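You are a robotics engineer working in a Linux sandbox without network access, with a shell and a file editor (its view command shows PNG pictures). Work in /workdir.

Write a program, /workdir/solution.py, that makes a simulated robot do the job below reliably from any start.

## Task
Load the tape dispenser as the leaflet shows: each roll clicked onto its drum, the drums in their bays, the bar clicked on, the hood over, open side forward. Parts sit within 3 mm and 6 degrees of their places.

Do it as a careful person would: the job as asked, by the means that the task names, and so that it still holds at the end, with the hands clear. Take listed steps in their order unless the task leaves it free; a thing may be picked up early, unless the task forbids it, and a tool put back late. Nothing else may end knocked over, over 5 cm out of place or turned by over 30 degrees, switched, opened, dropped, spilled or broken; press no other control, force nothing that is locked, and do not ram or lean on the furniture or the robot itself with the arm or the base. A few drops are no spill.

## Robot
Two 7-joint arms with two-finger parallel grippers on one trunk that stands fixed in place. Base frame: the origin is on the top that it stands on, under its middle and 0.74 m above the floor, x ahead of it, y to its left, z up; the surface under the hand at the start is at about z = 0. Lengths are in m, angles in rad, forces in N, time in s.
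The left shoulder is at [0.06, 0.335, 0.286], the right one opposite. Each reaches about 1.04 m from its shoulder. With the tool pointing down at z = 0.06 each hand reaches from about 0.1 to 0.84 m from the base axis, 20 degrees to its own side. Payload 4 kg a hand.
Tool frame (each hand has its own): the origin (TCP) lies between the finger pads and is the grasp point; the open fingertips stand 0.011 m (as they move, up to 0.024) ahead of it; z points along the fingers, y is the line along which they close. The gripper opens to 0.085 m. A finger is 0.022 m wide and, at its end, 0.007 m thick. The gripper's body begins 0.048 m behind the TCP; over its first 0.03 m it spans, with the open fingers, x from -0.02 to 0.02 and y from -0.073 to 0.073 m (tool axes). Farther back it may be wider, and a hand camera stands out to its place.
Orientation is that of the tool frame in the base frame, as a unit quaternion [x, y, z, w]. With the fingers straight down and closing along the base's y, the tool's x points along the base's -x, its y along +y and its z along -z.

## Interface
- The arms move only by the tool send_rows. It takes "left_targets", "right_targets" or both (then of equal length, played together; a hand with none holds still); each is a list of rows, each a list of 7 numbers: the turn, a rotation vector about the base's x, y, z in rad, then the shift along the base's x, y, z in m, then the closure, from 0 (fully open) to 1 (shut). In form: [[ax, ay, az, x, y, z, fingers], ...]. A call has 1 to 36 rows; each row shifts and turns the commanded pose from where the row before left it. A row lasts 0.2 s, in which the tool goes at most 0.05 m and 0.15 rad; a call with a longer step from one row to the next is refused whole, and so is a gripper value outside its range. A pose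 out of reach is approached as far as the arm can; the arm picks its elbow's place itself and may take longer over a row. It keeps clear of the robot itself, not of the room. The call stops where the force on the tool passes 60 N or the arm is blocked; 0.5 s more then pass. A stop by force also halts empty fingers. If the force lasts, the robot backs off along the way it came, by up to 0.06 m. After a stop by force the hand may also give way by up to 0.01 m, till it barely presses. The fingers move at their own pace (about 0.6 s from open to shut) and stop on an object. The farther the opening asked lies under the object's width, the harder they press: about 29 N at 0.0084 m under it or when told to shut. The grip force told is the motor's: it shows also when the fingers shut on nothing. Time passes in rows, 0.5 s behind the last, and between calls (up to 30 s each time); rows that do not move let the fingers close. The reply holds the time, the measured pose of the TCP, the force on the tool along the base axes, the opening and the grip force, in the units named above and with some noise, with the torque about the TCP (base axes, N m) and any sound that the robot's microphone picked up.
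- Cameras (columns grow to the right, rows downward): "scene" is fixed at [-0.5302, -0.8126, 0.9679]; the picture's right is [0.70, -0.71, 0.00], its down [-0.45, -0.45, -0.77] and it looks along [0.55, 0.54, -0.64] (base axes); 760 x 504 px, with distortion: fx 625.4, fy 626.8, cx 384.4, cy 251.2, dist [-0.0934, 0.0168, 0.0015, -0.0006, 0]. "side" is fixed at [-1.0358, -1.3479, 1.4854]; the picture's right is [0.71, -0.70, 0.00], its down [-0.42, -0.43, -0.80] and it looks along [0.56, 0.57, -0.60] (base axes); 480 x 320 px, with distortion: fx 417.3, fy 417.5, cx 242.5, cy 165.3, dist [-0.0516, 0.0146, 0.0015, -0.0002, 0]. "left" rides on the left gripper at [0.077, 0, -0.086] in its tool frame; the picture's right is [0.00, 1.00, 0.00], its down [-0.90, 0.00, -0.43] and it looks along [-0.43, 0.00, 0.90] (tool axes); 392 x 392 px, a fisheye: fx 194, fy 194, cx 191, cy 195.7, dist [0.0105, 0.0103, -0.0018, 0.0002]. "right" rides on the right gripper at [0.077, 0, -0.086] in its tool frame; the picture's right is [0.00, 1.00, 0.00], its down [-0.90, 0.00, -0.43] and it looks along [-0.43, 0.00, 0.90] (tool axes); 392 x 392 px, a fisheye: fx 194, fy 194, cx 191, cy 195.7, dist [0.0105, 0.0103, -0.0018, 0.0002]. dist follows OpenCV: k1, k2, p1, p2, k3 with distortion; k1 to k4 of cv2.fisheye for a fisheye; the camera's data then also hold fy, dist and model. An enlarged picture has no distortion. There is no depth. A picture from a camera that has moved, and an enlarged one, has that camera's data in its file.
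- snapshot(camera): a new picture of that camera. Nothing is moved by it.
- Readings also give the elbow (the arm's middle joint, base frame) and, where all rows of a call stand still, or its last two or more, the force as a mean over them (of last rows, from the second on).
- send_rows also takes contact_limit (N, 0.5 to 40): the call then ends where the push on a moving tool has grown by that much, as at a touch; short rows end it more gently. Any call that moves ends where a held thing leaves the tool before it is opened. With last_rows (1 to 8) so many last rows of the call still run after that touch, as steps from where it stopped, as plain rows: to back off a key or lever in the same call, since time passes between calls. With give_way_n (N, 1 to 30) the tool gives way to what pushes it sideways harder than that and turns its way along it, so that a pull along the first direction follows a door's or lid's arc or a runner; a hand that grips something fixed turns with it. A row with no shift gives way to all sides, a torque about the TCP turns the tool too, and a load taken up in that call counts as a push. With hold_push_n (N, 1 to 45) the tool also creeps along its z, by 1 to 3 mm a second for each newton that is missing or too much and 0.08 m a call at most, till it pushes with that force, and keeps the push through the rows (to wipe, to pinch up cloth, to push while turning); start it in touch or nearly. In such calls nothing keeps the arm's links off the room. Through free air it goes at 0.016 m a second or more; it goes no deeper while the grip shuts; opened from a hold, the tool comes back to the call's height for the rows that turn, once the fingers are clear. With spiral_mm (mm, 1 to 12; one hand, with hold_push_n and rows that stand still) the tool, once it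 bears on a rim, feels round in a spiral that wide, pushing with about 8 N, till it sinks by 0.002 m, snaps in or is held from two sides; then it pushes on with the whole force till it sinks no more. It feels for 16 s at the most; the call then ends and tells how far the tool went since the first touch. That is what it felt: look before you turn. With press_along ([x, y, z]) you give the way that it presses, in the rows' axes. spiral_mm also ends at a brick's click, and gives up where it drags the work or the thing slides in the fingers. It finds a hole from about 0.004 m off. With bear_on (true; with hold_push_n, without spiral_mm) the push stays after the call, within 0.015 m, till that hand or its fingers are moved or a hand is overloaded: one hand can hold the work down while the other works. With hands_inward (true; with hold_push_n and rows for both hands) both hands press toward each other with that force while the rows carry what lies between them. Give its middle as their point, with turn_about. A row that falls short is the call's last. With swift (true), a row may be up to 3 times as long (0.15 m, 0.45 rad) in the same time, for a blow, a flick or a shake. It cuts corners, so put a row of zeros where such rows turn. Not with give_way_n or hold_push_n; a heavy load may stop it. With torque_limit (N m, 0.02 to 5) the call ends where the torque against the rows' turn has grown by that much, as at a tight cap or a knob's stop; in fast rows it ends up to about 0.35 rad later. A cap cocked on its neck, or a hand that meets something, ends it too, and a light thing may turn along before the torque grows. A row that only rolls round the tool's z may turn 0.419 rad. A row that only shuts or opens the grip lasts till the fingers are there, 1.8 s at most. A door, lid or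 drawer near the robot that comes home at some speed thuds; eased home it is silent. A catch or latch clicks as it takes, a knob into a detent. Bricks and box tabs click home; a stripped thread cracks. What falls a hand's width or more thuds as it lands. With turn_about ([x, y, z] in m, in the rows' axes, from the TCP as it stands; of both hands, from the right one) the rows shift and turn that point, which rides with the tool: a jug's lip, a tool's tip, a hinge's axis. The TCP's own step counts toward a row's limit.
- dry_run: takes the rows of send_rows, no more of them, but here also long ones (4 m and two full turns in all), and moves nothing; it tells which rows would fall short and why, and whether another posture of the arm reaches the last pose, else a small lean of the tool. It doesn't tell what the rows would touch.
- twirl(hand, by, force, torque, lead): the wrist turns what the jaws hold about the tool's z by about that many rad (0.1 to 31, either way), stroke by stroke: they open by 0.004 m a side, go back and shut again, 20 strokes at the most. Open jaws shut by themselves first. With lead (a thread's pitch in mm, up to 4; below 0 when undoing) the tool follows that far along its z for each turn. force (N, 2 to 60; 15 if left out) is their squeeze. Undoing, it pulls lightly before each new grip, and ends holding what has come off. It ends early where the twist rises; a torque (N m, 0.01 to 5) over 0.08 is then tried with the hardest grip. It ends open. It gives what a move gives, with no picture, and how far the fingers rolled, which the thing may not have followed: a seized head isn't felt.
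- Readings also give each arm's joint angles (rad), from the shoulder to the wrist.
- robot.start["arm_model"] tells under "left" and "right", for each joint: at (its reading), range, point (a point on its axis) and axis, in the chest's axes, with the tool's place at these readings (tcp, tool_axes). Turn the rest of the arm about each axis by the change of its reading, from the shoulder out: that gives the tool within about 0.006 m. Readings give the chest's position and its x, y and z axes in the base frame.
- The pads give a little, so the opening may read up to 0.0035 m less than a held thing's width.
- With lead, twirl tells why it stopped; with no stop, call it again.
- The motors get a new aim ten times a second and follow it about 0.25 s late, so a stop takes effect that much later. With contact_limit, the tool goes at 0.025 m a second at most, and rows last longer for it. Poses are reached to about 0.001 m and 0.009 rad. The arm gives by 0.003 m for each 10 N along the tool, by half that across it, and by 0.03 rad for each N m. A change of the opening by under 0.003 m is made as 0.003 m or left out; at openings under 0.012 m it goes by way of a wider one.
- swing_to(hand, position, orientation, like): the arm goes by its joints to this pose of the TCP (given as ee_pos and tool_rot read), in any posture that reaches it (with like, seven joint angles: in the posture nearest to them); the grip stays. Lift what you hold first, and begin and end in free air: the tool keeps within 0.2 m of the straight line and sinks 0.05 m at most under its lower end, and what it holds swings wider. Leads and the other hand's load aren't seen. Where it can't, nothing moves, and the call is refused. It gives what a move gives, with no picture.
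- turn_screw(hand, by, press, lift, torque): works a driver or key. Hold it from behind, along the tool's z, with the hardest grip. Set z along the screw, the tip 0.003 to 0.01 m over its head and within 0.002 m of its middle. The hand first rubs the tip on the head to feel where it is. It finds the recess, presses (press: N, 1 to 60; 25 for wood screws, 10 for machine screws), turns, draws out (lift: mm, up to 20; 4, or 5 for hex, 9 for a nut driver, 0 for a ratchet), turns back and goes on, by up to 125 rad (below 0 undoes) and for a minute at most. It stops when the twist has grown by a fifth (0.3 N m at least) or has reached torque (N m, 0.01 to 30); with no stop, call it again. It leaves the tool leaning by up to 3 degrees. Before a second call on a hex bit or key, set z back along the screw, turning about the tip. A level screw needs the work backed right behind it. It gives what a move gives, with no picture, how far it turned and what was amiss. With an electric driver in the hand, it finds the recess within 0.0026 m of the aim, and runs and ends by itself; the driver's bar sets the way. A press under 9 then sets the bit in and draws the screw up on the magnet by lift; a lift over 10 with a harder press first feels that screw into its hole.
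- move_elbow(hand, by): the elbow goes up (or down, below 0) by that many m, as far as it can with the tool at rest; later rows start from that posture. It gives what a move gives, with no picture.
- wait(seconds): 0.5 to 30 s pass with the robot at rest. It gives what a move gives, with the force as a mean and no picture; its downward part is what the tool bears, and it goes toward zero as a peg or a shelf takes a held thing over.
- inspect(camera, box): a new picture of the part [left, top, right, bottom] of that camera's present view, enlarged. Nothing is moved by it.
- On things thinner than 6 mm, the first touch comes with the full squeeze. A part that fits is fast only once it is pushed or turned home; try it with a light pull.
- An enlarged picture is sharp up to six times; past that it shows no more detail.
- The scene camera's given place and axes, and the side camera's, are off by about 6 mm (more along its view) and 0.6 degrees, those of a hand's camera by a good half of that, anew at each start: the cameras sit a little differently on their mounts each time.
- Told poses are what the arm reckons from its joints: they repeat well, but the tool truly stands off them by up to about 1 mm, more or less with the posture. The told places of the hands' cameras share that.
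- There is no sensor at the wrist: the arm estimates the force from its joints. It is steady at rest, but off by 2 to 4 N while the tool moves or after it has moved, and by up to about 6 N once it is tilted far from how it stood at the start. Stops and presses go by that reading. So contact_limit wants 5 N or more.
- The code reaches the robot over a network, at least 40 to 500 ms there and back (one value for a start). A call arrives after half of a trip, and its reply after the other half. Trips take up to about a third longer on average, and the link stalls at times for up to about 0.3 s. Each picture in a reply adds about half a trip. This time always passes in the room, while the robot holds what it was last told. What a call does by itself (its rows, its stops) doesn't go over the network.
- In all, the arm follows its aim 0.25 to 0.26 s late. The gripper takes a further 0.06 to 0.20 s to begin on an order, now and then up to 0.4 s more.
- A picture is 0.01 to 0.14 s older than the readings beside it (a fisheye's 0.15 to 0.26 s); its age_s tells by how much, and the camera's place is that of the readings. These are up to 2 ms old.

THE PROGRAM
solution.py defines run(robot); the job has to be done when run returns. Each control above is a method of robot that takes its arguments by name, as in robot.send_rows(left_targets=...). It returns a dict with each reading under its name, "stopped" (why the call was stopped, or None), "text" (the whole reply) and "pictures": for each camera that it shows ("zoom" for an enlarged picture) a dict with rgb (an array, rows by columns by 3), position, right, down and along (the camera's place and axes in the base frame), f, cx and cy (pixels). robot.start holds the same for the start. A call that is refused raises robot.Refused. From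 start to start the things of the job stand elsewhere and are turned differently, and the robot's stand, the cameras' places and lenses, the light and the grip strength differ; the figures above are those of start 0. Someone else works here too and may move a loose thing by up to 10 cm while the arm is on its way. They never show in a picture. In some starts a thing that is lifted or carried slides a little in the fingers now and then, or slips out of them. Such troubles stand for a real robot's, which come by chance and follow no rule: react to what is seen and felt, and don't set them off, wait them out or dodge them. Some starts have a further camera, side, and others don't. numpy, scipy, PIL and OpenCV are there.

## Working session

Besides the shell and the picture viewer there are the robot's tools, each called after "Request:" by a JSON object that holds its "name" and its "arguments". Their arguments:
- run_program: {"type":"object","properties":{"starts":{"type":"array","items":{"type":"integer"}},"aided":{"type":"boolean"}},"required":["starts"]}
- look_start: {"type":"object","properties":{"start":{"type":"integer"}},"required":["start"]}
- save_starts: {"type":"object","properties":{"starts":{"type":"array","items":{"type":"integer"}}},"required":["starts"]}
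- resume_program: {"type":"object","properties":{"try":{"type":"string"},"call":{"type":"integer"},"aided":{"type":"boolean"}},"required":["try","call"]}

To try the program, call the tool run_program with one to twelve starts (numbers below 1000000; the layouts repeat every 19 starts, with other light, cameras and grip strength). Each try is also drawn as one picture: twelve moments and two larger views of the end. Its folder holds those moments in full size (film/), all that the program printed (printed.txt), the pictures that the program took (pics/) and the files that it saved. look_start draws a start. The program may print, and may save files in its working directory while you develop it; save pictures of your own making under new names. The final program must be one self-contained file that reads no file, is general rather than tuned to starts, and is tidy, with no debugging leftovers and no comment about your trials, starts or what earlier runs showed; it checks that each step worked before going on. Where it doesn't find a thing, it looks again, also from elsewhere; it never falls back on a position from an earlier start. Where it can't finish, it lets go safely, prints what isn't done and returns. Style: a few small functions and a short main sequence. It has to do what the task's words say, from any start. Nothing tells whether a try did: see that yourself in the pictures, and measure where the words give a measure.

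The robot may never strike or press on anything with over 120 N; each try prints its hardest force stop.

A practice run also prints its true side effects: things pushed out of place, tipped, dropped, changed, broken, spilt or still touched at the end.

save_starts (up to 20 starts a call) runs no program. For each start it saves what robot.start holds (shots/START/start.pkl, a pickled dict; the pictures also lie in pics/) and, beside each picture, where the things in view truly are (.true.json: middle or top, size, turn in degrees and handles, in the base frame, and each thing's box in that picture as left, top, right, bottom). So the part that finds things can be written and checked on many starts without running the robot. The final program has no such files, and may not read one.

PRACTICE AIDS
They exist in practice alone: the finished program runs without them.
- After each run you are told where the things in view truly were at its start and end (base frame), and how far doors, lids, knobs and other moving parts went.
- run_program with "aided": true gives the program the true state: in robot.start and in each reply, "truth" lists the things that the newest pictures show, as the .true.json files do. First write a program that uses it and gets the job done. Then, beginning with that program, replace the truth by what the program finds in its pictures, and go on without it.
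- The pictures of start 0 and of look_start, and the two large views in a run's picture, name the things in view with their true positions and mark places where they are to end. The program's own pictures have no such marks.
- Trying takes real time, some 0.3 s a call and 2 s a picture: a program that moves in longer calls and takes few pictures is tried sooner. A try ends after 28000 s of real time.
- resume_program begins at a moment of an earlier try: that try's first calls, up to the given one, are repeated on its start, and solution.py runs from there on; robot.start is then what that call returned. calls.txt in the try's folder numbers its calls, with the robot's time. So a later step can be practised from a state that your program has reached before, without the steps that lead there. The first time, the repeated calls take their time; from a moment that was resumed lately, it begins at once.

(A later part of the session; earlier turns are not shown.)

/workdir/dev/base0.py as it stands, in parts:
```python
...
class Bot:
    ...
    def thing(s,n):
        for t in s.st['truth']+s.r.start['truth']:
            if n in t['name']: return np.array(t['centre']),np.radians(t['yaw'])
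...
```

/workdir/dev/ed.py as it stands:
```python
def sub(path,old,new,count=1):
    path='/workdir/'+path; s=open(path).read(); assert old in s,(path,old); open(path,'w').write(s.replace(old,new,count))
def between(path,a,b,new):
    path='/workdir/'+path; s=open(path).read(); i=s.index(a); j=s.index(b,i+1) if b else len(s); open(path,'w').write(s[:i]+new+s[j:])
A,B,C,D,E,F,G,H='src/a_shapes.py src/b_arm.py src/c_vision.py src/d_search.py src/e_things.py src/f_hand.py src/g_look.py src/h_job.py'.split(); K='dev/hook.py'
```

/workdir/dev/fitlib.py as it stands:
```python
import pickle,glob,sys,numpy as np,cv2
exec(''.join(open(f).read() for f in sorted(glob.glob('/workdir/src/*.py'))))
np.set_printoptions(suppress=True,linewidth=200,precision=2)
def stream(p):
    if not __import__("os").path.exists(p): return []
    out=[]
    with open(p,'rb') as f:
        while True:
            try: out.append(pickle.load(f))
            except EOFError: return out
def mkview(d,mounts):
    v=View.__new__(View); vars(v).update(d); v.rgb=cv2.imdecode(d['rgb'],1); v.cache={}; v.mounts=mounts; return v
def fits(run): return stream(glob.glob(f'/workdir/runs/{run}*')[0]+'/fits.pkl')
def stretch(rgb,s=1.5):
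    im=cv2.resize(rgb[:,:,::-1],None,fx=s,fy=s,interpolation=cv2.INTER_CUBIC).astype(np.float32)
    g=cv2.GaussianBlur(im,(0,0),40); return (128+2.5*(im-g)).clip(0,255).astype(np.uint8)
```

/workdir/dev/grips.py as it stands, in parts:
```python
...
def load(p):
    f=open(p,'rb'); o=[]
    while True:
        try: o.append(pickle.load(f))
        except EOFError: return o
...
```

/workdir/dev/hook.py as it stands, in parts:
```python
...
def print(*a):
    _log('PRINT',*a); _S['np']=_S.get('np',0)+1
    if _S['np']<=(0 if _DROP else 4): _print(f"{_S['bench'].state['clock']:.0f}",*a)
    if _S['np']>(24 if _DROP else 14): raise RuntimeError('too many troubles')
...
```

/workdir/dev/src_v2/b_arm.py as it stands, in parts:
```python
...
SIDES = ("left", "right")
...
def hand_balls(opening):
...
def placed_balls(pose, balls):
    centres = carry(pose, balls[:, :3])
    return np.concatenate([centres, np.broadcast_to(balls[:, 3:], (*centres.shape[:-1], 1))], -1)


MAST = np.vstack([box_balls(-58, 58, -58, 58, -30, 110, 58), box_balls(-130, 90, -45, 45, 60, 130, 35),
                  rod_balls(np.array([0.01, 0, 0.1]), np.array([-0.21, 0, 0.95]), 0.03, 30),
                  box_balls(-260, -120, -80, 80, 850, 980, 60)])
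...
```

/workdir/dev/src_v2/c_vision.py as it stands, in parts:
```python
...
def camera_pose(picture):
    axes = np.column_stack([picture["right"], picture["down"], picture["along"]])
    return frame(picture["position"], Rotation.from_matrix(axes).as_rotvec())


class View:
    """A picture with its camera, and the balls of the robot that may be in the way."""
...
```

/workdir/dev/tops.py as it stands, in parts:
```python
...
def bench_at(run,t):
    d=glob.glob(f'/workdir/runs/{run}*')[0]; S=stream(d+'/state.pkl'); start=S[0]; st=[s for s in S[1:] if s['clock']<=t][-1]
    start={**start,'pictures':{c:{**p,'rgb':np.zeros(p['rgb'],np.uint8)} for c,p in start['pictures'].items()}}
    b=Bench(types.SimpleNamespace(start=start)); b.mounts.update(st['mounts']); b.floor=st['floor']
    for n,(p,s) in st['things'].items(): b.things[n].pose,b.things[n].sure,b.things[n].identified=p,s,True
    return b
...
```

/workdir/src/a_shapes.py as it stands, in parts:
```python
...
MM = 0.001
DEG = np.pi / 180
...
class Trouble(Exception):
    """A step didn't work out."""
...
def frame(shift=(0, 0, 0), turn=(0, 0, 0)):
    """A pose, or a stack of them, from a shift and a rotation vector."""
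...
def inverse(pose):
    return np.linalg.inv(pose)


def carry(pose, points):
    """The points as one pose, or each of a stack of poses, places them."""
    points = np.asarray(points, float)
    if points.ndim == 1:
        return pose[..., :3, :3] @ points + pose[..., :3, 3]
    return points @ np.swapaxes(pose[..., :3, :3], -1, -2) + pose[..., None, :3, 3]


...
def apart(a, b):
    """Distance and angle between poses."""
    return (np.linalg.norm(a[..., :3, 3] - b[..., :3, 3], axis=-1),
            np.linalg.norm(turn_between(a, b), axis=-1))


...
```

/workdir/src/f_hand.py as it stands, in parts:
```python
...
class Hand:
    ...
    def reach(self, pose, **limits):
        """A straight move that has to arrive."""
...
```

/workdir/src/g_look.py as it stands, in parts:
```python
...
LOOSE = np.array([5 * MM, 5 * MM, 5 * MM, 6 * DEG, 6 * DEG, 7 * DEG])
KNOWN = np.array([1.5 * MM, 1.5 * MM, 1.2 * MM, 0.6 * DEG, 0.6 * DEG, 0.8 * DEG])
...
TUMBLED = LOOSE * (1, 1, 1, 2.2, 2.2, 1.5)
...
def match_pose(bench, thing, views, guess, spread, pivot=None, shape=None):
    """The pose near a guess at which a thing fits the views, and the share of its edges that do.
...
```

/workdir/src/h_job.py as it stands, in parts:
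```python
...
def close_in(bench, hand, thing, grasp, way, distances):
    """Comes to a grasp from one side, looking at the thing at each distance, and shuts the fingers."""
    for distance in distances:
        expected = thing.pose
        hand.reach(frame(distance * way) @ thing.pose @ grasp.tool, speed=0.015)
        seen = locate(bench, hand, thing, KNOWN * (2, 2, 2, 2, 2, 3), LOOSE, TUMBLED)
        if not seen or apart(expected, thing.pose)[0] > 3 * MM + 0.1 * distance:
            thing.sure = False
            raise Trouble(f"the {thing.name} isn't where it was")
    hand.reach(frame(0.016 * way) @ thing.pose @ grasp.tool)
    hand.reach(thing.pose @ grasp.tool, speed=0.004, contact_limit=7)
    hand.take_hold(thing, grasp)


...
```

View /workdir/view/m.png

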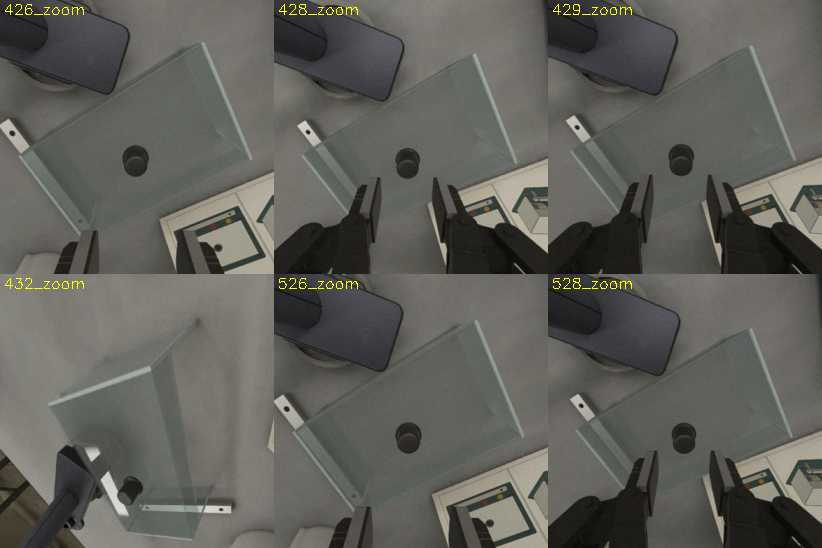

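```bash
cd /workdir; cat > /tmp/h.py <<'EOF'
exec(open('/workdir/dev/tops.py').read())
b=bench_at('066_start1003',690)
hood=b.things['hood']; print(hood.pose, hood.clarity)
def vw(f,side='right'):
    p=json.load(open(f[:-4]+'.json')); p['rgb']=cv2.imread(f)[:,:,::-1].copy(); h=b.hands[SIDES.index(side)]
    body=np.vstack([MAST,*[k.chain.column for k in b.hands],placed_balls(camera_pose(p)@inverse(h.eye),hand_balls(0.036))])
    return View(p,side,b.mounts,body)
p0=hood.pose.copy()
for n in (426,428,429,432,435,437,526,528):
    f=f'/workdir/runs/064_start1003/pics/{n}_zoom.png'
    if not __import__('os').path.exists(f): continue
    v=vw(f)
    out=[]
    for sp in (KNOWN*(2,2,2,2,2,3),LOOSE,TUMBLED):
        pose,share=match_pose(b,hood,[v],p0,sp)
        out.append((round(share,2),np.round((carry(pose,hood.middle)-carry(p0,hood.middle))/MM,1).tolist(),round(apart(pose,p0)[0]/MM,1),round(apart(pose,p0)[1]/DEG,1)))
    print(n,out)
EOF
python3 /tmp/h.py; grep -n "def apart" -A8 src/a_shapes.py; grep -n "hood" runs/066_start1003/log.txt | cut -c1-170 | head -30
```

```text
[[ 0.65 -0.76  0.01  0.11]
 [ 0.76  0.65  0.   -0.07]
 [-0.01  0.    1.   -0.  ]
 [ 0.    0.    0.    1.  ]] 1.0
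426 [(0.66, [-0.1, 1.4, -0.3], np.float64(1.7), np.float64(0.4)), (0.78, [-2.7, 4.8, 5.3], np.float64(12.8), np.float64(5.1)), (0.79, [-2.7, 4.9, 5.4], np.float64(13.0), np.float64(5.2))]
428 [(0.62, [-0.5, 1.9, -0.3], np.float64(2.1), np.float64(0.5)), (0.59, [-0.4, 1.9, -0.2], np.float64(2.3), np.float64(0.7)), (0.6, [-0.4, 1.9, -0.2], np.float64(2.2), np.float64(0.6))]
429 [(0.64, [-0.3, 1.9, -0.1], np.float64(2.0), np.float64(0.6)), (0.67, [-0.4, 2.0, -0.1], np.float64(2.1), np.float64(0.8)), (0.67, [-0.4, 2.0, -0.1], np.float64(2.1), np.float64(0.8))]
432 [(0.81, [1.2, 1.3, -0.4], np.float64(2.4), np.float64(0.6)), (0.75, [1.1, 1.7, -0.2], np.float64(2.8), np.float64(0.8)), (0.77, [1.2, 1.6, -0.1], np.float64(2.8), np.float64(0.8))]
435 [(0.61, [-0.7, 2.0, -0.1], np.float64(2.1), np.float64(0.2)), (0.75, [-2.8, 5.0, 4.8], np.float64(11.9), np.float64(4.3)), (0.75, [-2.9, 5.1, 5.0], np.float64(12.3), np.float64(4.5))]
437 [(0.71, [0.3, 1.4, -0.3], np.float64(1.9), np.float64(0.5)), (0.71, [0.4, 1.3, -0.2], np.float64(1.9), np.float64(0.6)), (0.71, [0.4, 1.3, -0.2], np.float64(1.9), np.float64(0.7))]
526 [(0.62, [-0.9, 2.3, 0.0], np.float64(2.3), np.float64(0.3)), (0.73, [-2.8, 5.2, 4.6], np.float64(11.7), np.float64(4.1)), (0.73, [-2.8, 5.2, 4.7], np.float64(11.8), np.float64(4.1))]
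528 [(0.71, [0.4, 0.5, -0.3], np.float64(1.3), np.float64(0.7)), (0.7, [0.4, 0.4, -0.1], np.float64(1.4), np.float64(0.8)), (0.7, [0.4, 0.4, -0.1], np.float64(1.4), np.float64(0.9))]
81:def apart(a, b):
82-    """Distance and angle between poses."""
83-    return (np.linalg.norm(a[..., :3, 3] - b[..., :3, 3], axis=-1),
84-            np.linalg.norm(turn_between(a, b), axis=-1))
85-
86-
87-# ---------------------------------------------------------------- solid models (sizes in mm)
88-
89-def box(x0, x1, y0, y1, z0, z1):
58:  132.9 study hood [ 0.11 -0.07  0.07]
62:  152.6   fit#25 hood l2 share 0.59 d [-2.11 -0.86 -0.56] 1.9deg err [ 0.12 -0.07 -1.06] tilt 0.2/0 yaw 49.5/49.0 0.1s
70:  157.5   fit#26 hood l3 share 0.56 d [-2.71 -1.2  -0.28] 2.0deg err [-0.49 -0.4  -0.78] tilt 0.4/0 yaw 49.5/49.0 0.1s
422:  724.8 pick hood
424:  732.8   fit#141 hood r1 share 0.56 d [-1.09  2.63  0.15] 0.3deg err [-1.58  2.23 -0.63] tilt 0.5/0 yaw 49.4/49.0 0.1s
425:  732.8   fit#142 hood r1 share 0.69 d [-3.84  5.01  3.13] 3.9deg err [-4.33  4.61  2.35] tilt 3.9/0 yaw 49.6/49.0 0.1s
426:  732.8   fit#143 hood r1 share 0.72 d [-3.24  5.38  4.61] 4.0deg err [-3.72  4.98  3.83] tilt 3.9/0 yaw 49.7/49.0 0.1s
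427:  735.2   fit#144 hood r1 share 0.71 d [ 3.48 -2.22 -1.12] 2.1deg err [-0.85  2.39  1.23] tilt 2.0/0 yaw 49.2/49.0 0.1s
428:  735.2   fit#145 hood r1 share 0.74 d [ 4.48 -3.3  -3.23] 3.7deg err [ 0.15  1.31 -0.88] tilt 0.3/0 yaw 49.1/49.0 0.1s
429:  735.2   fit#146 hood r1 share 0.73 d [ 4.51 -3.34 -3.36] 3.8deg err [ 0.18  1.27 -1.01] tilt 0.3/0 yaw 49.1/49.0 0.1s
435:  760.4   fit#147 hood r1 share 0.46 d [ 0.12  0.03 -5.05] 1.2deg err [ 3.47  1.92 -1.39] tilt 0.1/4 yaw -46.4/-46.0 0.1s
436:  760.4   fit#148 hood r1 share 0.43 d [-0.02  0.   -5.84] 1.1deg err [ 3.33  1.89 -2.18] tilt 0.1/4 yaw -46.2/-46.0 0.1s
437:  760.4   fit#149 hood r1 share 0.58 d [-1.83 -0.01 -4.94] 4.6deg err [ 1.52  1.88 -1.28] tilt 4.7/4 yaw -45.8/-46.0 0.1s
438:  760.4   fit#150 hood r1 share 0.61 d [-1.93 -0.29 -5.48] 5.3deg err [ 1.42  1.6  -1.82] tilt 5.4/4 yaw -45.8/-46.0 0.1s
442:  772.5   fit#151 hood r1 share 0.86 d [-1.95 -1.45  0.54] 0.3deg err [ 0.67  0.91 -0.69] tilt 0.5/0 yaw -45.4/-45.0 0.1s
477:  852.6   offsets hood 229.0 -14.9 175.1
478:  852.6 pick hood
480:  862.5   fit#163 hood r1 share 0.71 d [-0.59  0.71 -0.39] 0.5deg err [ 0.08  1.62 -1.08] tilt 0.0/0 yaw -45.5/-45.0 0.1s
481:  862.5   fit#164 hood r1 share 0.70 d [-0.57  0.59 -0.55] 0.6deg err [ 0.1   1.49 -1.24] tilt 0.2/0 yaw -45.5/-45.0 0.1s
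482:  862.5   fit#165 hood r1 share 0.70 d [-0.57  0.57 -0.52] 0.7deg err [ 0.1   1.48 -1.21] tilt 0.2/0 yaw -45.5/-45.0 0.1s
483:  864.8   fit#166 hood r1 share 0.69 d [-0.43 -0.48  0.57] 0.1deg err [-0.36  1.14 -0.51] tilt 0.1/0 yaw -45.5/-45.0 0.1s
484:  864.8   fit#167 hood r1 share 0.64 d [-1.05  0.42  2.41] 1.6deg err [-0.97  2.03  1.33] tilt 1.6/0 yaw -45.7/-45.0 0.1s
485:  864.8   fit#168 hood r1 share 0.64 d [-1.05  0.43  2.46] 1.6deg err [-0.97  2.05  1.38] tilt 1.7/0 yaw -45.7/-45.0 0.1s
488:  872.9 put hood right
491:  888.7   fit#169 hood r1 share 0.61 d [-0.21  0.49 -6.49] 2.4deg err [ 0.02 -1.29 -0.2 ] tilt 0.4/1 yaw 127.1/127.0 0.1s
492:  888.7   fit#170 hood r1 share 0.62 d [-0.17  0.53 -6.79] 2.3deg err [ 0.05 -1.25 -0.49] tilt 0.4/1 yaw 127.2/127.0 0.1s
493:  888.7   fit#171 hood r1 share 0.74 d [ 0.25  1.29 -7.12] 2.6deg err [ 0.48 -0.49 -0.83] tilt 0.7/1 yaw 127.1/127.0 0.1s
494:  888.7   fit#172 hood r1 share 0.75 d [ 0.35  1.39 -7.35] 2.7deg err [ 0.58 -0.39 -1.06] tilt 0.9/1 yaw 127.1/127.0 0.1s
500:  896.0   fit#175 hood r1 share 0.70 d [-0.13  0.18 -0.34] 0.1deg err [-0.38 -0.24 -1.07] tilt 0.2/0 yaw 129.4/129.0 0.1s
501:  896.0   fit#176 hood r1 share 0.71 d [-0.12  0.17 -0.37] 0.1deg err [-0.38 -0.25 -1.1 ] tilt 0.2/0 yaw 129.4/129.0 0.1s
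```

```bash
cd /workdir; python3 - <<'EOF'
exec(open('/workdir/dev/ed.py').read())
sub(H,"""            thing.sure = False
            raise Trouble(f"the {thing.name} isn't where it was")
    hand.reach(frame(0.016""","""            thing.sure = False
            hand.shunned += [hand.pose] * (thing.clarity < 1)
            raise Trouble(f"the {thing.name} isn't where it was")
    hand.reach(frame(0.016""")
EOF
awk '$1>365 && $1<440' runs/066_start137/log.txt | cut -c1-170 | head -60
```

```text
  367.2  -> sink True off [-0.2   0.33 -1.78] [ 0.02 -0.13 -0.37] F [0.6, 0.6, 1.3]
  367.2 locate_load 10.3 28.5
  367.2   fit#63 loaded yellow drum* r1 share 0.85 d [-0.14 -0.16  0.42] 1.5deg err [-0.83  0.9   1.22] tilt 90.3/89 yaw 97.1/-83.0 0.1s
  367.2   fit#64 dispenser r1 share 0.64 d [-0.54 -0.11  0.29] 0.1deg err [-0.64 -0.26  0.66] tilt 0.1/0 yaw -172.6/-173.0 0.1s
  367.2   fit#65 dispenser r1 share 0.65 d [-0.55 -0.11  0.31] 0.2deg err [-0.64 -0.26  0.68] tilt 0.1/0 yaw -172.6/-173.0 0.1s
  372.2 sink off [-0.06  0.11 25.15] [ 0.2  -0.08 -0.23]
  375.7    ! send_rows stopped in row 11 (right hand): the force on the tool changed by as much as was asked; the  
  375.7  -> sink True off [-0.16 -0.19  0.55] [ 0.21 -0.11  0.34] F [0.8, 1.4, 2.4]
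  377.0   width right 10.3/28.7 -> 22.3/0.1
  380.6   fit#66 loaded yellow drum r1 share 0.92 d [0.24 0.12 0.28] 1.0deg err [0.14 0.74 1.  ] tilt 90.8/90 yaw 98.8/-82.0 0.1s
  380.6   offsets loaded yellow drum 0.3 0.3 0.9
  380.6   offsets red drum 184.1 -3.2 0.3
  380.6   offsets red drum 280.3 -3.2 0.3
  380.6   offsets red drum 379.6 -3.1 0.3
  380.6   offsets red drum 379.6 -3.1 0.3
  380.6 pick red drum
  385.3 travel left [ 0.59  0.38 -0.    1.77  0.    0.99 -0.53] [0.41 0.1  0.19] 0deg
  392.8   fit#67 red drum l1 share 0.93 d [-0.25 -0.07  0.9 ] 0.6deg err [-0.7   0.21  1.78] tilt 0.1/0 yaw 26.2/72.0 0.1s
  395.6   fit#68 red drum l1 share 0.91 d [-0.46 -0.17 -0.26] 0.4deg err [-1.17  0.04  1.53] tilt 0.4/0 yaw 26.1/72.0 0.1s
  399.3   hold off [ 0.26 -0.26  0.32] [ 0.58  0.6  -0.01  1.93  0.    0.61 -0.53]
  400.8   width left 29.5/0.0 -> 0.0/23.6
  402.3   width left 0.0/23.6 -> 28.1/0.0
  402.3 PRINT the fingers missed the red drum; trying again
  405.2 find red drum
  405.2 study red drum [0.41 0.1  0.03]
  405.2 judge 
  405.2   fit#69 red drum l1 share 0.05 d [16.75 18.14 -1.69] 12.4deg err [-16.41 -48.82  -0.16] tilt 3.1/18 yaw 38.2/81.0 0.1s
  405.2  -> judge 0.05 0.05
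  405.2 travel left [ 1.38  0.27  0.    2.29  0.93  0.97 -0.08] [0.31 0.12 0.2 ] 42deg
  411.9 judge 
  411.9   fit#70 red drum l2 share 0.04 d [ 9.62 16.65  3.49] 14.0deg err [-23.55 -50.31   5.02] tilt 13.0/18 yaw 20.0/81.0 0.1s
  411.9  -> judge 0.04 0.04
  411.9  -> study False
  411.9 travel right [ 1.03  0.61  0.    1.12 -0.    1.42 -1.66] [0.34 0.14 0.27] 0deg
  423.5 travel left [-0.22  0.47 -0.    1.72 -0.69  1.35 -1.33] [0.46 0.22 0.25] 42deg
  432.4 travel right [ 0.22  0.47 -0.01  1.71 -0.85  1.1  -1.6 ] [ 0.46 -0.03  0.25] 42deg
  437.3 travel right [1.43 0.14 0.   2.21 1.1  0.72 0.77] [0.29 0.02 0.25] 42deg
```

```bash
cd /workdir; grep -n "MOVED" runs/066_start137/log.txt | grep -v leaflet; awk '$1>437 && $1<520' runs/066_start137/log.txt | cut -c1-150 | grep -v "fit#" | head -30; awk '$2>390 && $2<406' runs/066_start137/calls.txt; cat dev/hook.py
```

```text
  437.3 travel right [1.43 0.14 0.   2.21 1.1  0.72 0.77] [0.29 0.02 0.25] 42deg
  447.6   cands [(0.188, 0.44, 0.17), (0.028, 0.45, 0.11), (0.026, 0.3, 0.09), (0.02, 0.27, 0.09)] 3.1s
  447.6 examine red drum [0.44 0.16 0.03]
  447.6 travel left [ 0.12  0.41 -0.    1.71 -0.44  1.09 -1.77] [0.47 0.16 0.22] 22deg
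  454.6 travel left [ 0.89  0.29  0.    1.99  0.41  1.05 -0.47] [0.34 0.15 0.2 ] 22deg
  468.3 travel left [ 1.53 -0.02  0.    2.24  0.73  1.28  0.12] [0.26 0.16 0.29] 42deg
  472.6 study red drum [0.44 0.16 0.03]
  472.6 judge 
  472.6  -> judge 0.61 0.61
  472.6  -> study True
  472.6   offsets red drum 314.0 -3.8 18.3
  472.6 pick red drum
  472.6 travel left [ 0.64  0.48 -0.    1.68  0.3   1.16  0.43] [0.44 0.15 0.19] 18deg
  489.5   hold off [0.25 0.63 0.21] [0.66 0.69 0.02 1.82 0.38 0.83 0.29]
  490.8   width left 28.1/0.0 -> 10.0/28.9
  495.2 put red drum left
  495.2 travel left [-0.39  0.34 -0.    1.9   0.    0.91  0.88] [0.42 0.48 0.18] 0deg
  501.1 locate_load 10.0 28.5
  503.6 sink off [ 0.19 -0.15 92.08] [-0.14  0.18 -0.1 ]
  511.7  -> sink True off [-0.11 -0.75 -1.12] [ 0.11 -0.23 -0.11] F [0.7, -2.0, -0.2]
  511.7 locate_load 10.0 28.9
  514.4 sink off [ 0.12  0.21 17.57] [-0.34  0.09 -0.27]
  517.1    ! send_rows stopped in row 8 (left hand): the force on the tool changed by as much as was asked; the c  
  517.1  -> sink True off [ 0.12 -0.09  1.77] [0.13 0.08 0.21] F [0.9, -1.5, 1.2]
  518.5   width left 10.0/29.0 -> 23.6/0.1
174 391.7 s swing_to
175 392.8 s send_rows
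176 393.2 s inspect
177 395.6 s send_rows
178 396.0 s inspect
179 397.4 s send_rows
180 399.3 s send_rows
181 400.8 s send_rows
182 402.3 s send_rows
183 405.2 s send_rows
184 405.7 s inspect


# ======== development hook ========
import time as _t, pickle as _pk, traceback as _tb, os as _os
_L=open('log.txt','w'); _S=dict(n=0,truth={},bench=None)
np.set_printoptions(suppress=True,linewidth=200,precision=2)
def _log(*a):
    b=_S['bench']; _L.write(f"{b.state['clock'] if b else 0:7.1f} "+' '.join(str(x) for x in a)+'\n'); _L.flush()
_print=print; _R=np.random.default_rng(); _DROP=None
#DROP
def print(*a):
    _log('PRINT',*a); _S['np']=_S.get('np',0)+1
    if _S['np']<=(0 if _DROP else 4): _print(f"{_S['bench'].state['clock']:.0f}",*a)
    if _S['np']>(24 if _DROP else 14): raise RuntimeError('too many troubles')
_call=Bench.call
def _c(self,name,**k):
    _S['bench']=self
    with open('state.pkl','ab') as f:
        if not _S.get('dumped'):
            _S['dumped']=1; st=dict(self.robot.start); st['pictures']={c:{**p,'rgb':p['rgb'].shape} for c,p in st['pictures'].items()}; _pk.dump(st,f)
        _pk.dump(dict(clock=self.state['clock'],things={n:(t.pose,t.sure) for n,t in self.things.items()},mounts=dict(self.mounts),floor=self.floor,
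            hands=[(h.asked,h.load and h.load.name,h.grip,h.width) for h in self.hands]),f)
    try: r=_call(self,name,**k)
    except Refusal as e: _log('REFUSED',name,k.get('hand'),np.round(k.get('like',[]),2),str(e)[:100]); raise
    for t in r.get('truth') or []:
        o=_S['truth'].get(t['name']); _S['truth'][t['name']]=t
        if o and 'centre' in t and any(w in t['name'] for w in('board','dispenser','leaflet','carton')) and np.linalg.norm(np.subtract(t['centre'],o['centre']))>.0018: _log('  MOVED',t['name'],(np.subtract(t['centre'],o['centre']))*1000)
    for h in self.hands:
        if h.load and not h.other.load and _S.get('drop',{}).get(h.load.name) is not None and name!='inspect':
            _S['drop'][h.load.name]-=1
            if _S['drop'][h.load.name]<0:
                _S['drop'][h.load.name]=None; _log('DROP',h.load.name,h.load.centre,f'{np.degrees(np.arccos(h.load.pose[2,2])):.0f}deg')
                self.state.update(self.robot.send_rows(**{h.side+'_targets':[[0]*6+[1-min(OPEN,h.opening+.014)/OPEN]]*3+[[0]*6+[1-h.asked/OPEN]]*4}))
    ex=[l for l in r['text'].split('\n') if l and not l.startswith(('clock','left_','right_','chest','left joints allow','right joints allow','left joints','right joints','stopped in','heard'))] if name in('send_rows','swing_to') else []
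    if r.get('stopped') or r.get('heard') or ex: _log('   !',name,(r.get('stopped') or '')[:90],r.get('heard') or '',' | '.join(ex)[:200])
    return r
Bench.call=_c
_TN={'12 mm roll':'narrow','24 mm roll':'medium','36 mm roll':'wide'}
def _truth(thing):
    key=_TN.get(thing.name,thing.name.replace('loaded ',''))
    for n,t in _S['truth'].items():
        if key in n: return t
_mp=match_pose
def match_pose(bench,thing,views,guess,spread,pivot=None,shape=None):
    t0=_t.process_time(); pose,share=_mp(bench,thing,views,guess,spread,pivot,shape); _S['n']+=1; t=_truth(thing); e=''
    if t: e=f"err {(carry(pose,thing.middle)-t['centre'])*1000} tilt {np.degrees(np.arccos(np.clip(pose[2,2],-1,1))):.1f}/{t['tilt']} yaw {np.degrees(np.arctan2(pose[1,0],pose[0,0])):.1f}/{t['yaw']}"
    _log(f"  fit#{_S['n']} {thing.name}{'*' if shape else ''} {views[-1].camera[0]}{len(views)} share {share:.2f} d {(carry(pose,thing.middle)-carry(guess,thing.middle))*1000} {np.degrees(apart(pose,guess)[1]):.1f}deg",e,f'{_t.process_time()-t0:.1f}s')
    v=views[-1]; sh=shape or thing.shape; ed=sh.visible(carry(inverse(pose),v.pose[:3,3])); p=carry(pose,ed[:,0]); p=p[v.shows(p)]; p=p[bench.unhidden(thing,p,v.pose[:3,3])]
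    im=cv2.resize(v.rgb[:,:,::-1],None,fx=1.5,fy=1.5,interpolation=cv2.INTER_CUBIC)
    for u in v.project(p): cv2.circle(im,tuple(np.round(((u+.5)*1.5-.5)*16).astype(int)),11,(0,255,0),-1,cv2.LINE_AA,4)
    cv2.imwrite(f"f{_S['n']:03}.jpg",im)
    with open('fits.pkl','ab') as f:
        _pk.dump(dict(n=_S['n'],name=thing.name,guess=guess,spread=spread,pivot=pivot,pose=pose,share=share,rival=shape is not None,truth=t,things={k:x.pose for k,x in bench.things.items()},mounts=dict(bench.mounts),
          views=[{k:(cv2.imencode('.png',x)[1] if k=='rgb' else x) for k,x in vars(w).items() if k not in('cache','mounts')} for w in views]),f)
    return pose,share
def _wrap(name,show=lambda *a,**k:'',after=lambda r,*a,**k:''):
    f=globals()[name]
    def g(*a,**k):
        if name!='follow': _log(name,show(*a,**k))
        t0=_t.process_time(); r=f(*a,**k); x=after(r,*a,**k)
        if x: _log(' ->',name,x)
        return r
    globals()[name]=g
def _tilt(p): return f'{np.degrees(np.arccos(np.clip(-p[2,2],-1,1))):.0f}deg'
_wrap('locate_load',lambda b,h:f'{h.opening*1000:.1f} {h.squeeze}')
_wrap('travel',lambda h,g,**k:f"{h.side} {g} {h.chain.forward(g)[0][0,:3,3]} {_tilt(h.chain.forward(g)[0][0])}",lambda r,h,g,**k:f'dq {h.joints-g}' if np.abs(h.joints-g).max()>0.25 else '')
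_wrap('follow',lambda h,g:h.side,lambda r,*a:'' if r else 'NO WAY'); _wrap('pick',lambda b,t,g:t.name); _wrap('hand_over',lambda b,h,g:h.side); _wrap('find',lambda b,t:t.name)
_wrap('put',lambda b,h,g,*a:f'{h.load.name} {h.side}'); _wrap('set_down',lambda b,h,*a:h.side)
_wrap('press',lambda b,d,*a:d.name,lambda r,*a:f'click {r}'); _wrap('calibrate',lambda b,h:h.side,lambda r,b,h:f"{b.mounts[h.side][:3,3]*1000} {turn_between(np.eye(4),b.mounts[h.side])/DEG}")
_wrap('sink',lambda h,t,s:f'off {(h.pose-t)[:3,3]*1000} {turn_between(t,h.pose)/DEG}',lambda r,h,t,s:f"{r} off {(h.pose-t)[:3,3]*1000} {turn_between(t,h.pose)/DEG} F {h.reading('ft_force')}")
_wrap('study',lambda b,t,*a:f'{t.name} {t.centre}',lambda r,*a:str(r)); _wrap('examine',lambda b,t:f'{t.name} {t.centre}'); _wrap('judge',lambda *a:'',lambda r,*a:f'{r[1]:.2f} {r[2]:.2f}')
_wrap('feels_seated',lambda *a:'',lambda r,b,h:f'{r} top {carry(h.pose,.135*Z)[2]*1000-149:.1f}')
_wrap('open_side_votes',lambda *a:'',lambda r,*a:f'{r:.2f}')
_off=offsets
def offsets(t,g):
    r=_off(t,g); _log(f'  offsets {t.name} {r[0]*1000:.1f} {r[1]*1000:.1f} {r[2]/DEG:.1f}'); return r
_th=Hand.take_hold
def _t2(self,t,g):
    _log('  hold off',carry(inverse(t.pose@g.tool),self.pose[:3,3])*1000,self.joints)
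    _th(self,t,g)
    if t.soft: _log(f'  grip {self.asked*1000:.2f} {self.opening*1000:.1f}/{self.squeeze}')
    if _DROP and t.name not in _S.setdefault('drop',{}) and _R.uniform()<_DROP(t): _S['drop'][t.name]=int(_R.integers(2,8))
Hand.take_hold=_t2
_so=Hand.set_opening
def _s2(self,o):
    a=(self.opening,self.squeeze); _so(self,o)
    if self.squeeze>0.5 or a[1]>0.5: _log(f'  width {self.side} {a[0]*1000:.1f}/{a[1]} -> {self.opening*1000:.1f}/{self.squeeze}')
Hand.set_opening=_s2
_cand=TopView.candidates
def _c2(self,*a,**k):
    t0=_t.process_time(); r=_cand(self,*a,**k); _log('  cands',[(round(s,3),*p[:2,3].round(2).tolist()) for s,p in r[:4]],f'{_t.process_time()-t0:.1f}s'); return r
TopView.candidates=_c2
_run=run
def run(robot):
    for t in robot.start.get('truth') or []: _S['truth'][t['name']]=t
    try: _run(robot)
    except Exception as e: _log(_tb.format_exc()); _print('EXC',repr(e))
    _print('troubles',_S.get('np',0))
    import resource; _log('END cpu',_t.process_time(),'rss',resource.getrusage(0).ru_maxrss//1024)
```

```bash
cd /workdir; grep -E "fit#.* hood" runs/063_start132/log.txt | awk '$1>900' | grep -E "yaw -10[3-7]\.[0-9]/" | cut -c1-150; grep -n "def hood_shape" -B3 -A22 src/a_shapes.py; sed -n '/^class Shape/,/^def dispenser_shape/p' src/a_shapes.py
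```

```text
  909.6   fit#143 hood l6 share 0.38 d [-1.13  5.47 -0.24] 1.2deg err [-0.78 -0.37 -0.24] tilt 89.7/90 yaw -104.1/-105.0 0.3s
  960.2   fit#162 hood r3 share 0.39 d [-1.76 -0.43  0.8 ] 1.6deg err [-1.13 -0.77 -0.89] tilt 90.0/90 yaw -105.0/-105.0 0.1s
  960.2   fit#164 hood r3 share 0.31 d [ 1.05 -2.7  27.1 ] 3.2deg err [-15.1   12.7   15.66] tilt 73.5/90 yaw -105.4/-105.0 0.1s
  960.2   fit#165 hood r3 share 0.20 d [ 0.22  2.44 25.46] 3.3deg err [-6.93 29.05 16.74] tilt 75.8/90 yaw -103.5/-105.0 0.2s
  960.2   fit#167 hood r3 share 0.23 d [-1.07  2.29 23.75] 1.9deg err [-6.96 32.63 13.91] tilt 76.3/90 yaw -104.9/-105.0 0.2s
  960.2   fit#168 hood r3 share 0.24 d [-0.92  3.44 21.28] 2.4deg err [-7.02 30.82 13.12] tilt 76.4/90 yaw -105.2/-105.0 0.2s
 1036.9   fit#185 hood l7 share 0.40 d [-1.31  3.95 -0.57] 2.3deg err [ 0.22 -3.85 -0.57] tilt 90.0/90 yaw -106.4/-105.0 0.2s
 1091.4   fit#201 hood l3 share 0.45 d [ 0.14  4.21 -0.1 ] 1.5deg err [ 0.36  0.36 -0.67] tilt 89.8/90 yaw -104.9/-105.0 0.1s
 1091.4   fit#202 hood l3 share 0.45 d [-0.67  0.67  0.41] 0.7deg err [ 0.34  0.4  -0.68] tilt 89.8/90 yaw -104.9/-105.0 0.1s
 1091.4   fit#203 hood l3 share 0.45 d [-0.64  0.34 -0.09] 0.9deg err [ 0.34  0.4  -0.68] tilt 89.8/90 yaw -104.9/-105.0 0.1s
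 1091.4   fit#204 hood l3 share 0.45 d [0.02 0.03 0.44] 0.4deg err [ 0.33  0.41 -0.66] tilt 89.8/90 yaw -104.9/-105.0 0.1s
 1091.4   fit#205 hood l3 share 0.45 d [-0.55  0.43 -0.21] 0.8deg err [ 0.33  0.4  -0.67] tilt 89.8/90 yaw -104.9/-105.0 0.1s
 1091.4   fit#206 hood l3 share 0.45 d [-0.85  0.01  0.09] 0.9deg err [ 0.36  0.4  -0.7 ] tilt 89.8/90 yaw -104.9/-105.0 0.1s
 1091.4   fit#207 hood l3 share 0.45 d [-0.35  0.63  0.7 ] 0.6deg err [ 0.33  0.4  -0.66] tilt 89.8/90 yaw -104.9/-105.0 0.1s
 1091.4   fit#208 hood l3 share 0.45 d [-0.41  0.5   0.67] 0.4deg err [ 0.35  0.39 -0.64] tilt 89.8/90 yaw -104.9/-105.0 0.1s
 1091.4   fit#209 hood l3 share 0.45 d [-0.51  0.8   0.68] 0.4deg err [ 0.34  0.4  -0.67] tilt 89.8/90 yaw -104.9/-105.0 0.1s
 1091.4   fit#210 hood l3 share 0.45 d [-0.01  0.03  0.03] 0.0deg err [ 0.35  0.39 -0.64] tilt 89.8/90 yaw -104.9/-105.0 0.1s
 1091.4   fit#211 hood* l3 share 0.43 d [-0.11 -0.09  0.03] 0.0deg err [ 0.24  0.3  -0.62] tilt 89.8/90 yaw -104.8/-105.0 0.1s
 1097.8   fit#212 hood l4 share 0.42 d [-0.58 -0.35  1.38] 1.8deg err [-0.22  0.01  0.71] tilt 90.5/90 yaw -103.5/-105.0 0.2s
 1097.8   fit#213 hood* l4 share 0.45 d [-0.15  0.27  0.01] 0.1deg err [-0.37  0.28  0.71] tilt 90.5/90 yaw -103.5/-105.0 0.1s
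 1106.0   fit#214 hood r5 share 0.41 d [-0.32 -0.17  0.11] 1.4deg err [ 0.04  0.19 -0.56] tilt 90.3/90 yaw -103.6/-105.0 0.2s
 1106.0   fit#215 hood* r5 share 0.39 d [-0.23  0.19  0.1 ] 0.0deg err [-0.19  0.38 -0.46] tilt 90.3/90 yaw -103.6/-105.0 0.1s
 1187.3   fit#229 hood l7 share 0.20 d [-1.13  6.87 -0.39] 3.8deg err [ 0.39 -0.93 15.61] tilt 89.8/90 yaw -104.9/-105.0 0.2s
 1427.0   fit#286 hood l7 share 0.34 d [-1.73  0.76 -0.9 ] 2.7deg err [-0.2  -3.04 -0.9 ] tilt 90.0/90 yaw -106.0/-105.0 0.2s
 1455.8   fit#290 hood r3 share 0.54 d [1.1  2.92 1.45] 2.1deg err [ 0.89 -0.12  0.55] tilt 91.3/90 yaw -104.4/-105.0 0.1s
 1455.8   fit#294 hood r3 share 0.52 d [5.21 0.85 8.74] 4.9deg err [0.66 0.1  1.  ] tilt 91.1/90 yaw -104.3/-105.0 0.1s
 1455.8   fit#295 hood r3 share 0.52 d [ 5.46  1.73 10.05] 4.8deg err [ 0.66 -0.03  1.09] tilt 91.1/90 yaw -104.3/-105.0 0.1s
 1455.8   fit#296 hood r3 share 0.52 d [ 5.99  1.73 10.8 ] 5.1deg err [0.5  0.19 0.84] tilt 91.0/90 yaw -104.2/-105.0 0.1s
 1455.8   fit#297 hood r3 share 0.52 d [6.22 1.74 9.31] 5.3deg err [ 0.62 -0.05  0.81] tilt 91.2/90 yaw -104.3/-105.0 0.1s
 1455.8   fit#298 hood r3 share 0.52 d [5.66 1.51 9.2 ] 5.2deg err [ 0.64 -0.02  0.83] tilt 91.2/90 yaw -104.3/-105.0 0.1s
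 1455.8   fit#299 hood r3 share 0.55 d [0.09 0.32 0.05] 0.1deg err [0.98 0.2  0.6 ] tilt 91.3/90 yaw -104.3/-105.0 0.1s
 1455.8   fit#300 hood* r3 share 0.43 d [-0.04 -0.01  0.01] 0.0deg err [0.94 0.19 0.62] tilt 91.3/90 yaw -104.3/-105.0 0.1s
 1465.7   fit#301 hood l4 share 0.53 d [ 0.5  -0.68  0.23] 1.0deg err [ 1.4  -0.8   0.78] tilt 91.0/90 yaw -104.7/-105.0 0.2s
 1465.7   fit#302 hood* l4 share 0.48 d [-0.11 -0.03  0.08] 0.0deg err [ 1.29 -0.84  0.86] tilt 91.0/90 yaw -104.7/-105.0 0.1s
 1465.7   fit#303 hood r2 share 0.46 d [-0.39  0.11 -0.59] 1.8deg err [ 1.   -0.69  0.19] tilt 89.4/90 yaw -104.7/-105.0 0.1s
 1465.7   fit#304 hood* r2 share 0.37 d [-0.   -0.02 -0.  ] 0.0deg err [ 1.   -0.71  0.19] tilt 89.4/90 yaw -104.7/-105.0 0.1s
 1477.0   fit#305 hood l3 share 0.46 d [-0.49 -0.08 -0.69] 0.7deg err [ 0.91 -0.88  0.09] tilt 91.2/90 yaw -104.7/-105.0 0.1s
 1477.0   fit#306 hood* l3 share 0.25 d [-0.16  0.01  0.1 ] 0.0deg err [ 0.75 -0.87  0.19] tilt 91.2/90 yaw -104.7/-105.0 0.1s
 1507.7   fit#307 hood r6 share 0.40 d [2.59 4.02 0.75] 2.2deg err [2.2  1.27 0.75] tilt 90.1/90 yaw -104.1/-105.0 0.3s
 1529.5   fit#316 hood l3 share 0.48 d [-1.87 -1.34 -1.24] 0.6deg err [ 0.34 -0.06 -0.49] tilt 89.9/90 yaw -104.6/-105.0 0.1s
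 1529.5   fit#317 hood l3 share 0.47 d [-0.11  2.67  1.3 ] 0.9deg err [ 0.34 -0.12 -0.48] tilt 89.9/90 yaw -104.6/-105.0 0.1s
 1529.5   fit#318 hood l3 share 0.48 d [-0.29  2.42  0.23] 1.4deg err [ 0.34 -0.1  -0.46] tilt 89.9/90 yaw -104.6/-105.0 0.1s
 1529.5   fit#319 hood l3 share 0.48 d [-0.08  2.5  -0.  ] 0.7deg err [ 0.34 -0.1  -0.48] tilt 89.9/90 yaw -104.6/-105.0 0.1s
 1529.5   fit#320 hood l3 share 0.48 d [-0.34  2.29 -0.02] 0.8deg err [ 0.32 -0.08 -0.49] tilt 89.9/90 yaw -104.6/-105.0 0.1s
 1529.5   fit#321 hood l3 share 0.48 d [-0.81  2.69  0.84] 1.0deg err [ 0.34 -0.1  -0.48] tilt 89.9/90 yaw -104.6/-105.0 0.1s
 1529.5   fit#322 hood l3 share 0.47 d [0.31 2.98 0.81] 0.9deg err [ 0.43 -0.05 -0.71] tilt 89.8/90 yaw -104.7/-105.0 0.1s
 1529.5   fit#323 hood l3 share 0.48 d [-0.65  2.44 -0.24] 1.5deg err [ 0.34 -0.09 -0.5 ] tilt 89.9/90 yaw -104.6/-105.0 0.1s
 1529.5   fit#324 hood l3 share 0.48 d [-0.98  3.4   0.94] 1.5deg err [ 0.34 -0.12 -0.47] tilt 89.9/90 yaw -104.6/-105.0 0.1s
 1529.5   fit#325 hood l3 share 0.47 d [ 0.01 -0.04 -0.01] 0.0deg err [ 0.35 -0.1  -0.5 ] tilt 89.9/90 yaw -104.6/-105.0 0.1s
 1529.5   fit#326 hood* l3 share 0.49 d [-0.14  0.    0.02] 0.0deg err [ 0.21 -0.09 -0.48] tilt 89.9/90 yaw -104.6/-105.0 0.1s
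 1543.4   fit#327 hood r4 share 0.45 d [ 0.2  -0.32  0.04] 0.2deg err [ 0.54 -0.38 -0.45] tilt 90.0/90 yaw -104.6/-105.0 0.2s
 1543.4   fit#328 hood* r4 share 0.48 d [-0.12  0.07  0.03] 0.0deg err [ 0.42 -0.31 -0.42] tilt 90.0/90 yaw -104.6/-105.0 0.1s
 1548.6   fit#329 hood r5 share 0.45 d [ 0.25 -0.52  0.96] 0.3deg err [ 0.59 -0.58  0.47] tilt 90.0/90 yaw -104.5/-105.0 0.2s
 1548.6   fit#330 hood* r5 share 0.52 d [-0.18  0.22  0.05] 0.1deg err [ 0.41 -0.36  0.52] tilt 90.0/90 yaw -104.5/-105.0 0.1s
 1552.6   fit#331 hood l6 share 0.41 d [ 0.28 -0.83  0.21] 0.2deg err [ 0.61 -0.89 -0.29] tilt 90.0/90 yaw -104.4/-105.0 0.3s
 1552.6   fit#332 hood* l6 share 0.47 d [-0.12  0.24  0.09] 0.1deg err [ 0.49 -0.65 -0.2 ] tilt 90.0/90 yaw -104.5/-105.0 0.1s
 1567.8   fit#333 hood l7 share 0.43 d [ 0.48 -0.86  1.09] 1.0deg err [ 0.82 -0.93  0.6 ] tilt 90.6/90 yaw -104.2/-105.0 0.3s
 1567.8   fit#334 hood* l7 share 0.47 d [-0.    0.36  0.09] 0.1deg err [ 0.82 -0.57  0.69] tilt 90.6/90 yaw -104.3/-105.0 0.2s
 1661.3   fit#348 hood l7 share 0.40 d [-1.68  0.76 -0.17] 2.4deg err [-0.15 -3.04 -0.17] tilt 90.1/90 yaw -106.3/-105.0 0.2s
 1716.2   fit#363 hood l3 share 0.47 d [ 0.39  3.34 -0.21] 1.4deg err [ 0.24  0.3  -0.37] tilt 89.9/90 yaw -104.9/-105.0 0.1s
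 1716.2   fit#364 hood l3 share 0.47 d [0.04 2.35 0.55] 0.7deg err [ 0.23  0.31 -0.36] tilt 89.9/90 yaw -104.9/-105.0 0.1s
 1716.2   fit#365 hood l3 share 0.47 d [-0.21  2.52  0.63] 1.2deg err [ 0.23  0.31 -0.33] tilt 89.9/90 yaw -104.9/-105.0 0.1s
 1716.2   fit#366 hood l3 share 0.47 d [0.58 1.95 1.27] 0.4deg err [ 0.21  0.32 -0.34] tilt 89.9/90 yaw -104.9/-105.0 0.1s
 1716.2   fit#367 hood l3 share 0.47 d [-0.43  1.98  0.9 ] 1.0deg err [ 0.21  0.32 -0.34] tilt 89.9/90 yaw -104.9/-105.0 0.1s
 1716.2   fit#368 hood l3 share 0.47 d [-0.57  2.01  1.36] 0.9deg err [ 0.23  0.32 -0.33] tilt 89.9/90 yaw -104.9/-105.0 0.1s
 1716.2   fit#369 hood l3 share 0.47 d [-0.55  1.35  0.29] 0.9deg err [ 0.24  0.31 -0.37] tilt 89.9/90 yaw -104.9/-105.0 0.1s
 1716.2   fit#370 hood l3 share 0.47 d [-0.81  1.8   0.43] 1.5deg err [ 0.23  0.31 -0.34] tilt 89.9/90 yaw -104.9/-105.0 0.1s
 1716.2   fit#371 hood l3 share 0.47 d [-0.24  2.    1.29] 1.2deg err [ 0.2   0.32 -0.31] tilt 89.9/90 yaw -104.9/-105.0 0.1s
 1716.2   fit#372 hood l3 share 0.47 d [-0.02  0.02 -0.01] 0.0deg err [ 0.22  0.33 -0.37] tilt 89.9/90 yaw -104.9/-105.0 0.1s
 1716.2   fit#373 hood* l3 share 0.48 d [-0.14 -0.1   0.  ] 0.0deg err [ 0.08  0.23 -0.37] tilt 89.9/90 yaw -104.9/-105.0 0.1s
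 1722.2   fit#374 hood l4 share 0.42 d [-0.49 -0.38  1.67] 1.8deg err [-0.25 -0.06  1.31] tilt 90.7/90 yaw -103.6/-105.0 0.2s
 1722.2   fit#375 hood* l4 share 0.49 d [-0.13  0.35  0.01] 0.1deg err [-0.38  0.29  1.32] tilt 90.7/90 yaw -103.7/-105.0 0.1s
 1730.4   fit#376 hood r5 share 0.42 d [-0.39 -0.06  0.12] 1.2deg err [-0.15  0.25 -0.24] tilt 90.3/90 yaw -103.8/-105.0 0.2s
 1730.4   fit#377 hood* r5 share 0.46 d [-0.15  0.21  0.05] 0.0deg err [-0.3   0.46 -0.19] tilt 90.3/90 yaw -103.8/-105.0 0.1s
 1734.4   fit#378 hood r6 share 0.45 d [-0.36 -0.12  0.43] 1.2deg err [-0.12  0.2   0.07] tilt 90.3/90 yaw -103.9/-105.0 0.3s
 1734.4   fit#379 hood* r6 share 0.50 d [-0.18  0.29  0.05] 0.1deg err [-0.3   0.48  0.12] tilt 90.3/90 yaw -103.9/-105.0 0.2s
 1742.7   fit#380 hood r7 share 0.45 d [ 0.64 -0.74  1.07] 0.9deg err [ 0.87 -0.42  0.7 ] tilt 90.4/90 yaw -104.2/-105.0 0.3s
 1742.7   fit#381 hood* r7 share 0.42 d [0.01 0.28 0.07] 0.1deg err [ 0.89 -0.14  0.77] tilt 90.4/90 yaw -104.3/-105.0 0.2s
271-KNOB = [peg(0, 0, 11.5, 112, 115), peg(0, 0, 9.5, 115, KNOB_TOP)]
272-
273-
274:def hood_shape():
275-    """Of the clear sheets, only the lid's edges show reliably."""
276-    walls = [box(-92, 92, -55, 55, 0, 112)]
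277-    lid = [box(x, x + length, -55, 55, 111.9, 112) for x, length in ((-92, 184), (-89, 178))]
278-    return Shape(KNOB, {"black": [*circle(0, 0, 4, 132, 6), *circle(0, 0, 4, 122, 6)]},
279-                 drawn=KNOB + lid, clear=walls, step=8)
280-
281-
282-def board_shape():
283-    paint = {"wood": lattice((-140, -70, -35, 35, 70, 140), (-36, -18, 18, 36), PLATE_Z)}
284-    return Shape([box(-150, 150, -48, 48, 0, PLATE_Z)], paint,
285-                 rings=[(x, 0, 5.3, PLATE_Z) for x in HOLES_X], step=5)
286-
287-
288-def leaflet_shape():
289-    sheet = [(x, -96 + 148 * k, 265 * k) for x in range(-180, 181, 40) for k in (0.12, 0.36, 0.6, 0.84)]
290-    return Shape([slab(-210, 210, ((-96, 0), (52, 266), (96, 0)))], {"cream": sheet}, step=10)
291-
292-
293-def carton_shape():
294-    return Shape([box(-100, 100, -55, 55, 0, 110)], {"wood": lattice(range(-80, 81, 40), (-40, 0, 40), 110)},
295-                 step=6)
296-
class Shape:
    """Convex pieces, given by their corners, with rings drawn on them and patches of colour.

    Creases show from every side; edges of round pieces show only as outlines.
    Clear pieces take up room but hide nothing.
    """

    def __init__(self, pieces, paint, rings=(), drawn=None, clear=(), step=3):
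        def hulls(corner_sets):
            return [ConvexHull(corners * MM) for corners in corner_sets]

        self.solids = [np.unique(hull.equations.round(7), axis=0) for hull in hulls(pieces)]
        edges = np.concatenate([hull_edges(hull, step * MM) for hull in hulls(drawn or pieces)])
        if not drawn:
            place, _, n1, n2 = edges.transpose(1, 0, 2)
            filled = sum(inside(self.solids, place + 0.4 * MM * (i * n1 + j * n2))
                         for i, j in ((1, -1), (1, 1), (-1, 1)))
            edges = edges[filled % 2 == 0]
        sharp = np.sum(edges[:, 2] * edges[:, 3], 1) < 0.9
        self.creases = np.concatenate([edges[sharp]] + [ring_edges(*ring) for ring in rings])
        self.outlines = edges[~sharp]
        skin = np.vstack([hull_skin(hull) for hull in hulls([*pieces, *clear])])
        self.skin = skin[thinned(skin, 3 * MM)]
        self.paint = {colour: np.array(points, float) * MM for colour, points in paint.items()}

    def join(self, other, pose):
        """Takes in another shape that sits on this one."""
        def moved(edges):
            return edges @ pose[:3, :3].T + np.outer((1, 0, 0, 0), pose[:3, 3])

        self.creases = np.concatenate([self.creases, moved(other.creases)])
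        self.outlines = np.concatenate([self.outlines, moved(other.outlines)])
        self.skin = np.vstack([self.skin, carry(pose, other.skin)])
        self.solids += [planes @ inverse(pose) for planes in other.solids]
        self.paint.update({colour: carry(pose, points) for colour, points in other.paint.items()})
        return self

    def on_table(self, pose):
        return raised(pose, -carry(pose, self.skin)[:, 2].min())

    def visible(self, eye):
        """The edge samples that show from a place given in the shape's own frame."""
        place, _, n1, n2 = self.outlines.transpose(1, 0, 2)
        grazed = np.sum(n1 * (eye - place), 1) * np.sum(n2 * (eye - place), 1) < 0
        edges = np.concatenate([self.creases, self.outlines[grazed]])
        return edges[~hidden(self.solids, edges[:, 0], eye)]


def lattice(xs, ys, z):
    return list(itertools.product(xs, ys, [z]))


ROLL_WIDTH = {"yellow": 12, "red": 24, "blue": 36}
BAY_X = {"yellow": -60, "red": -12, "blue": 48}
AXLE_Y, AXLE_Z = 16, 70
ROLL_OUTER, ROLL_INNER, ROLL_SEAT = 45.5, 38, 13
POST_X, POST_Y, POST_Z = 72, -70, 52
PLATE_Z, KNOB_TOP = 14, 135
HOLES_X, HOLE_FLOOR = (-102, 0, 102), 4
QUARTERS = [spin(k * 90 * DEG) for k in range(4)]


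def dispenser_shape():
```

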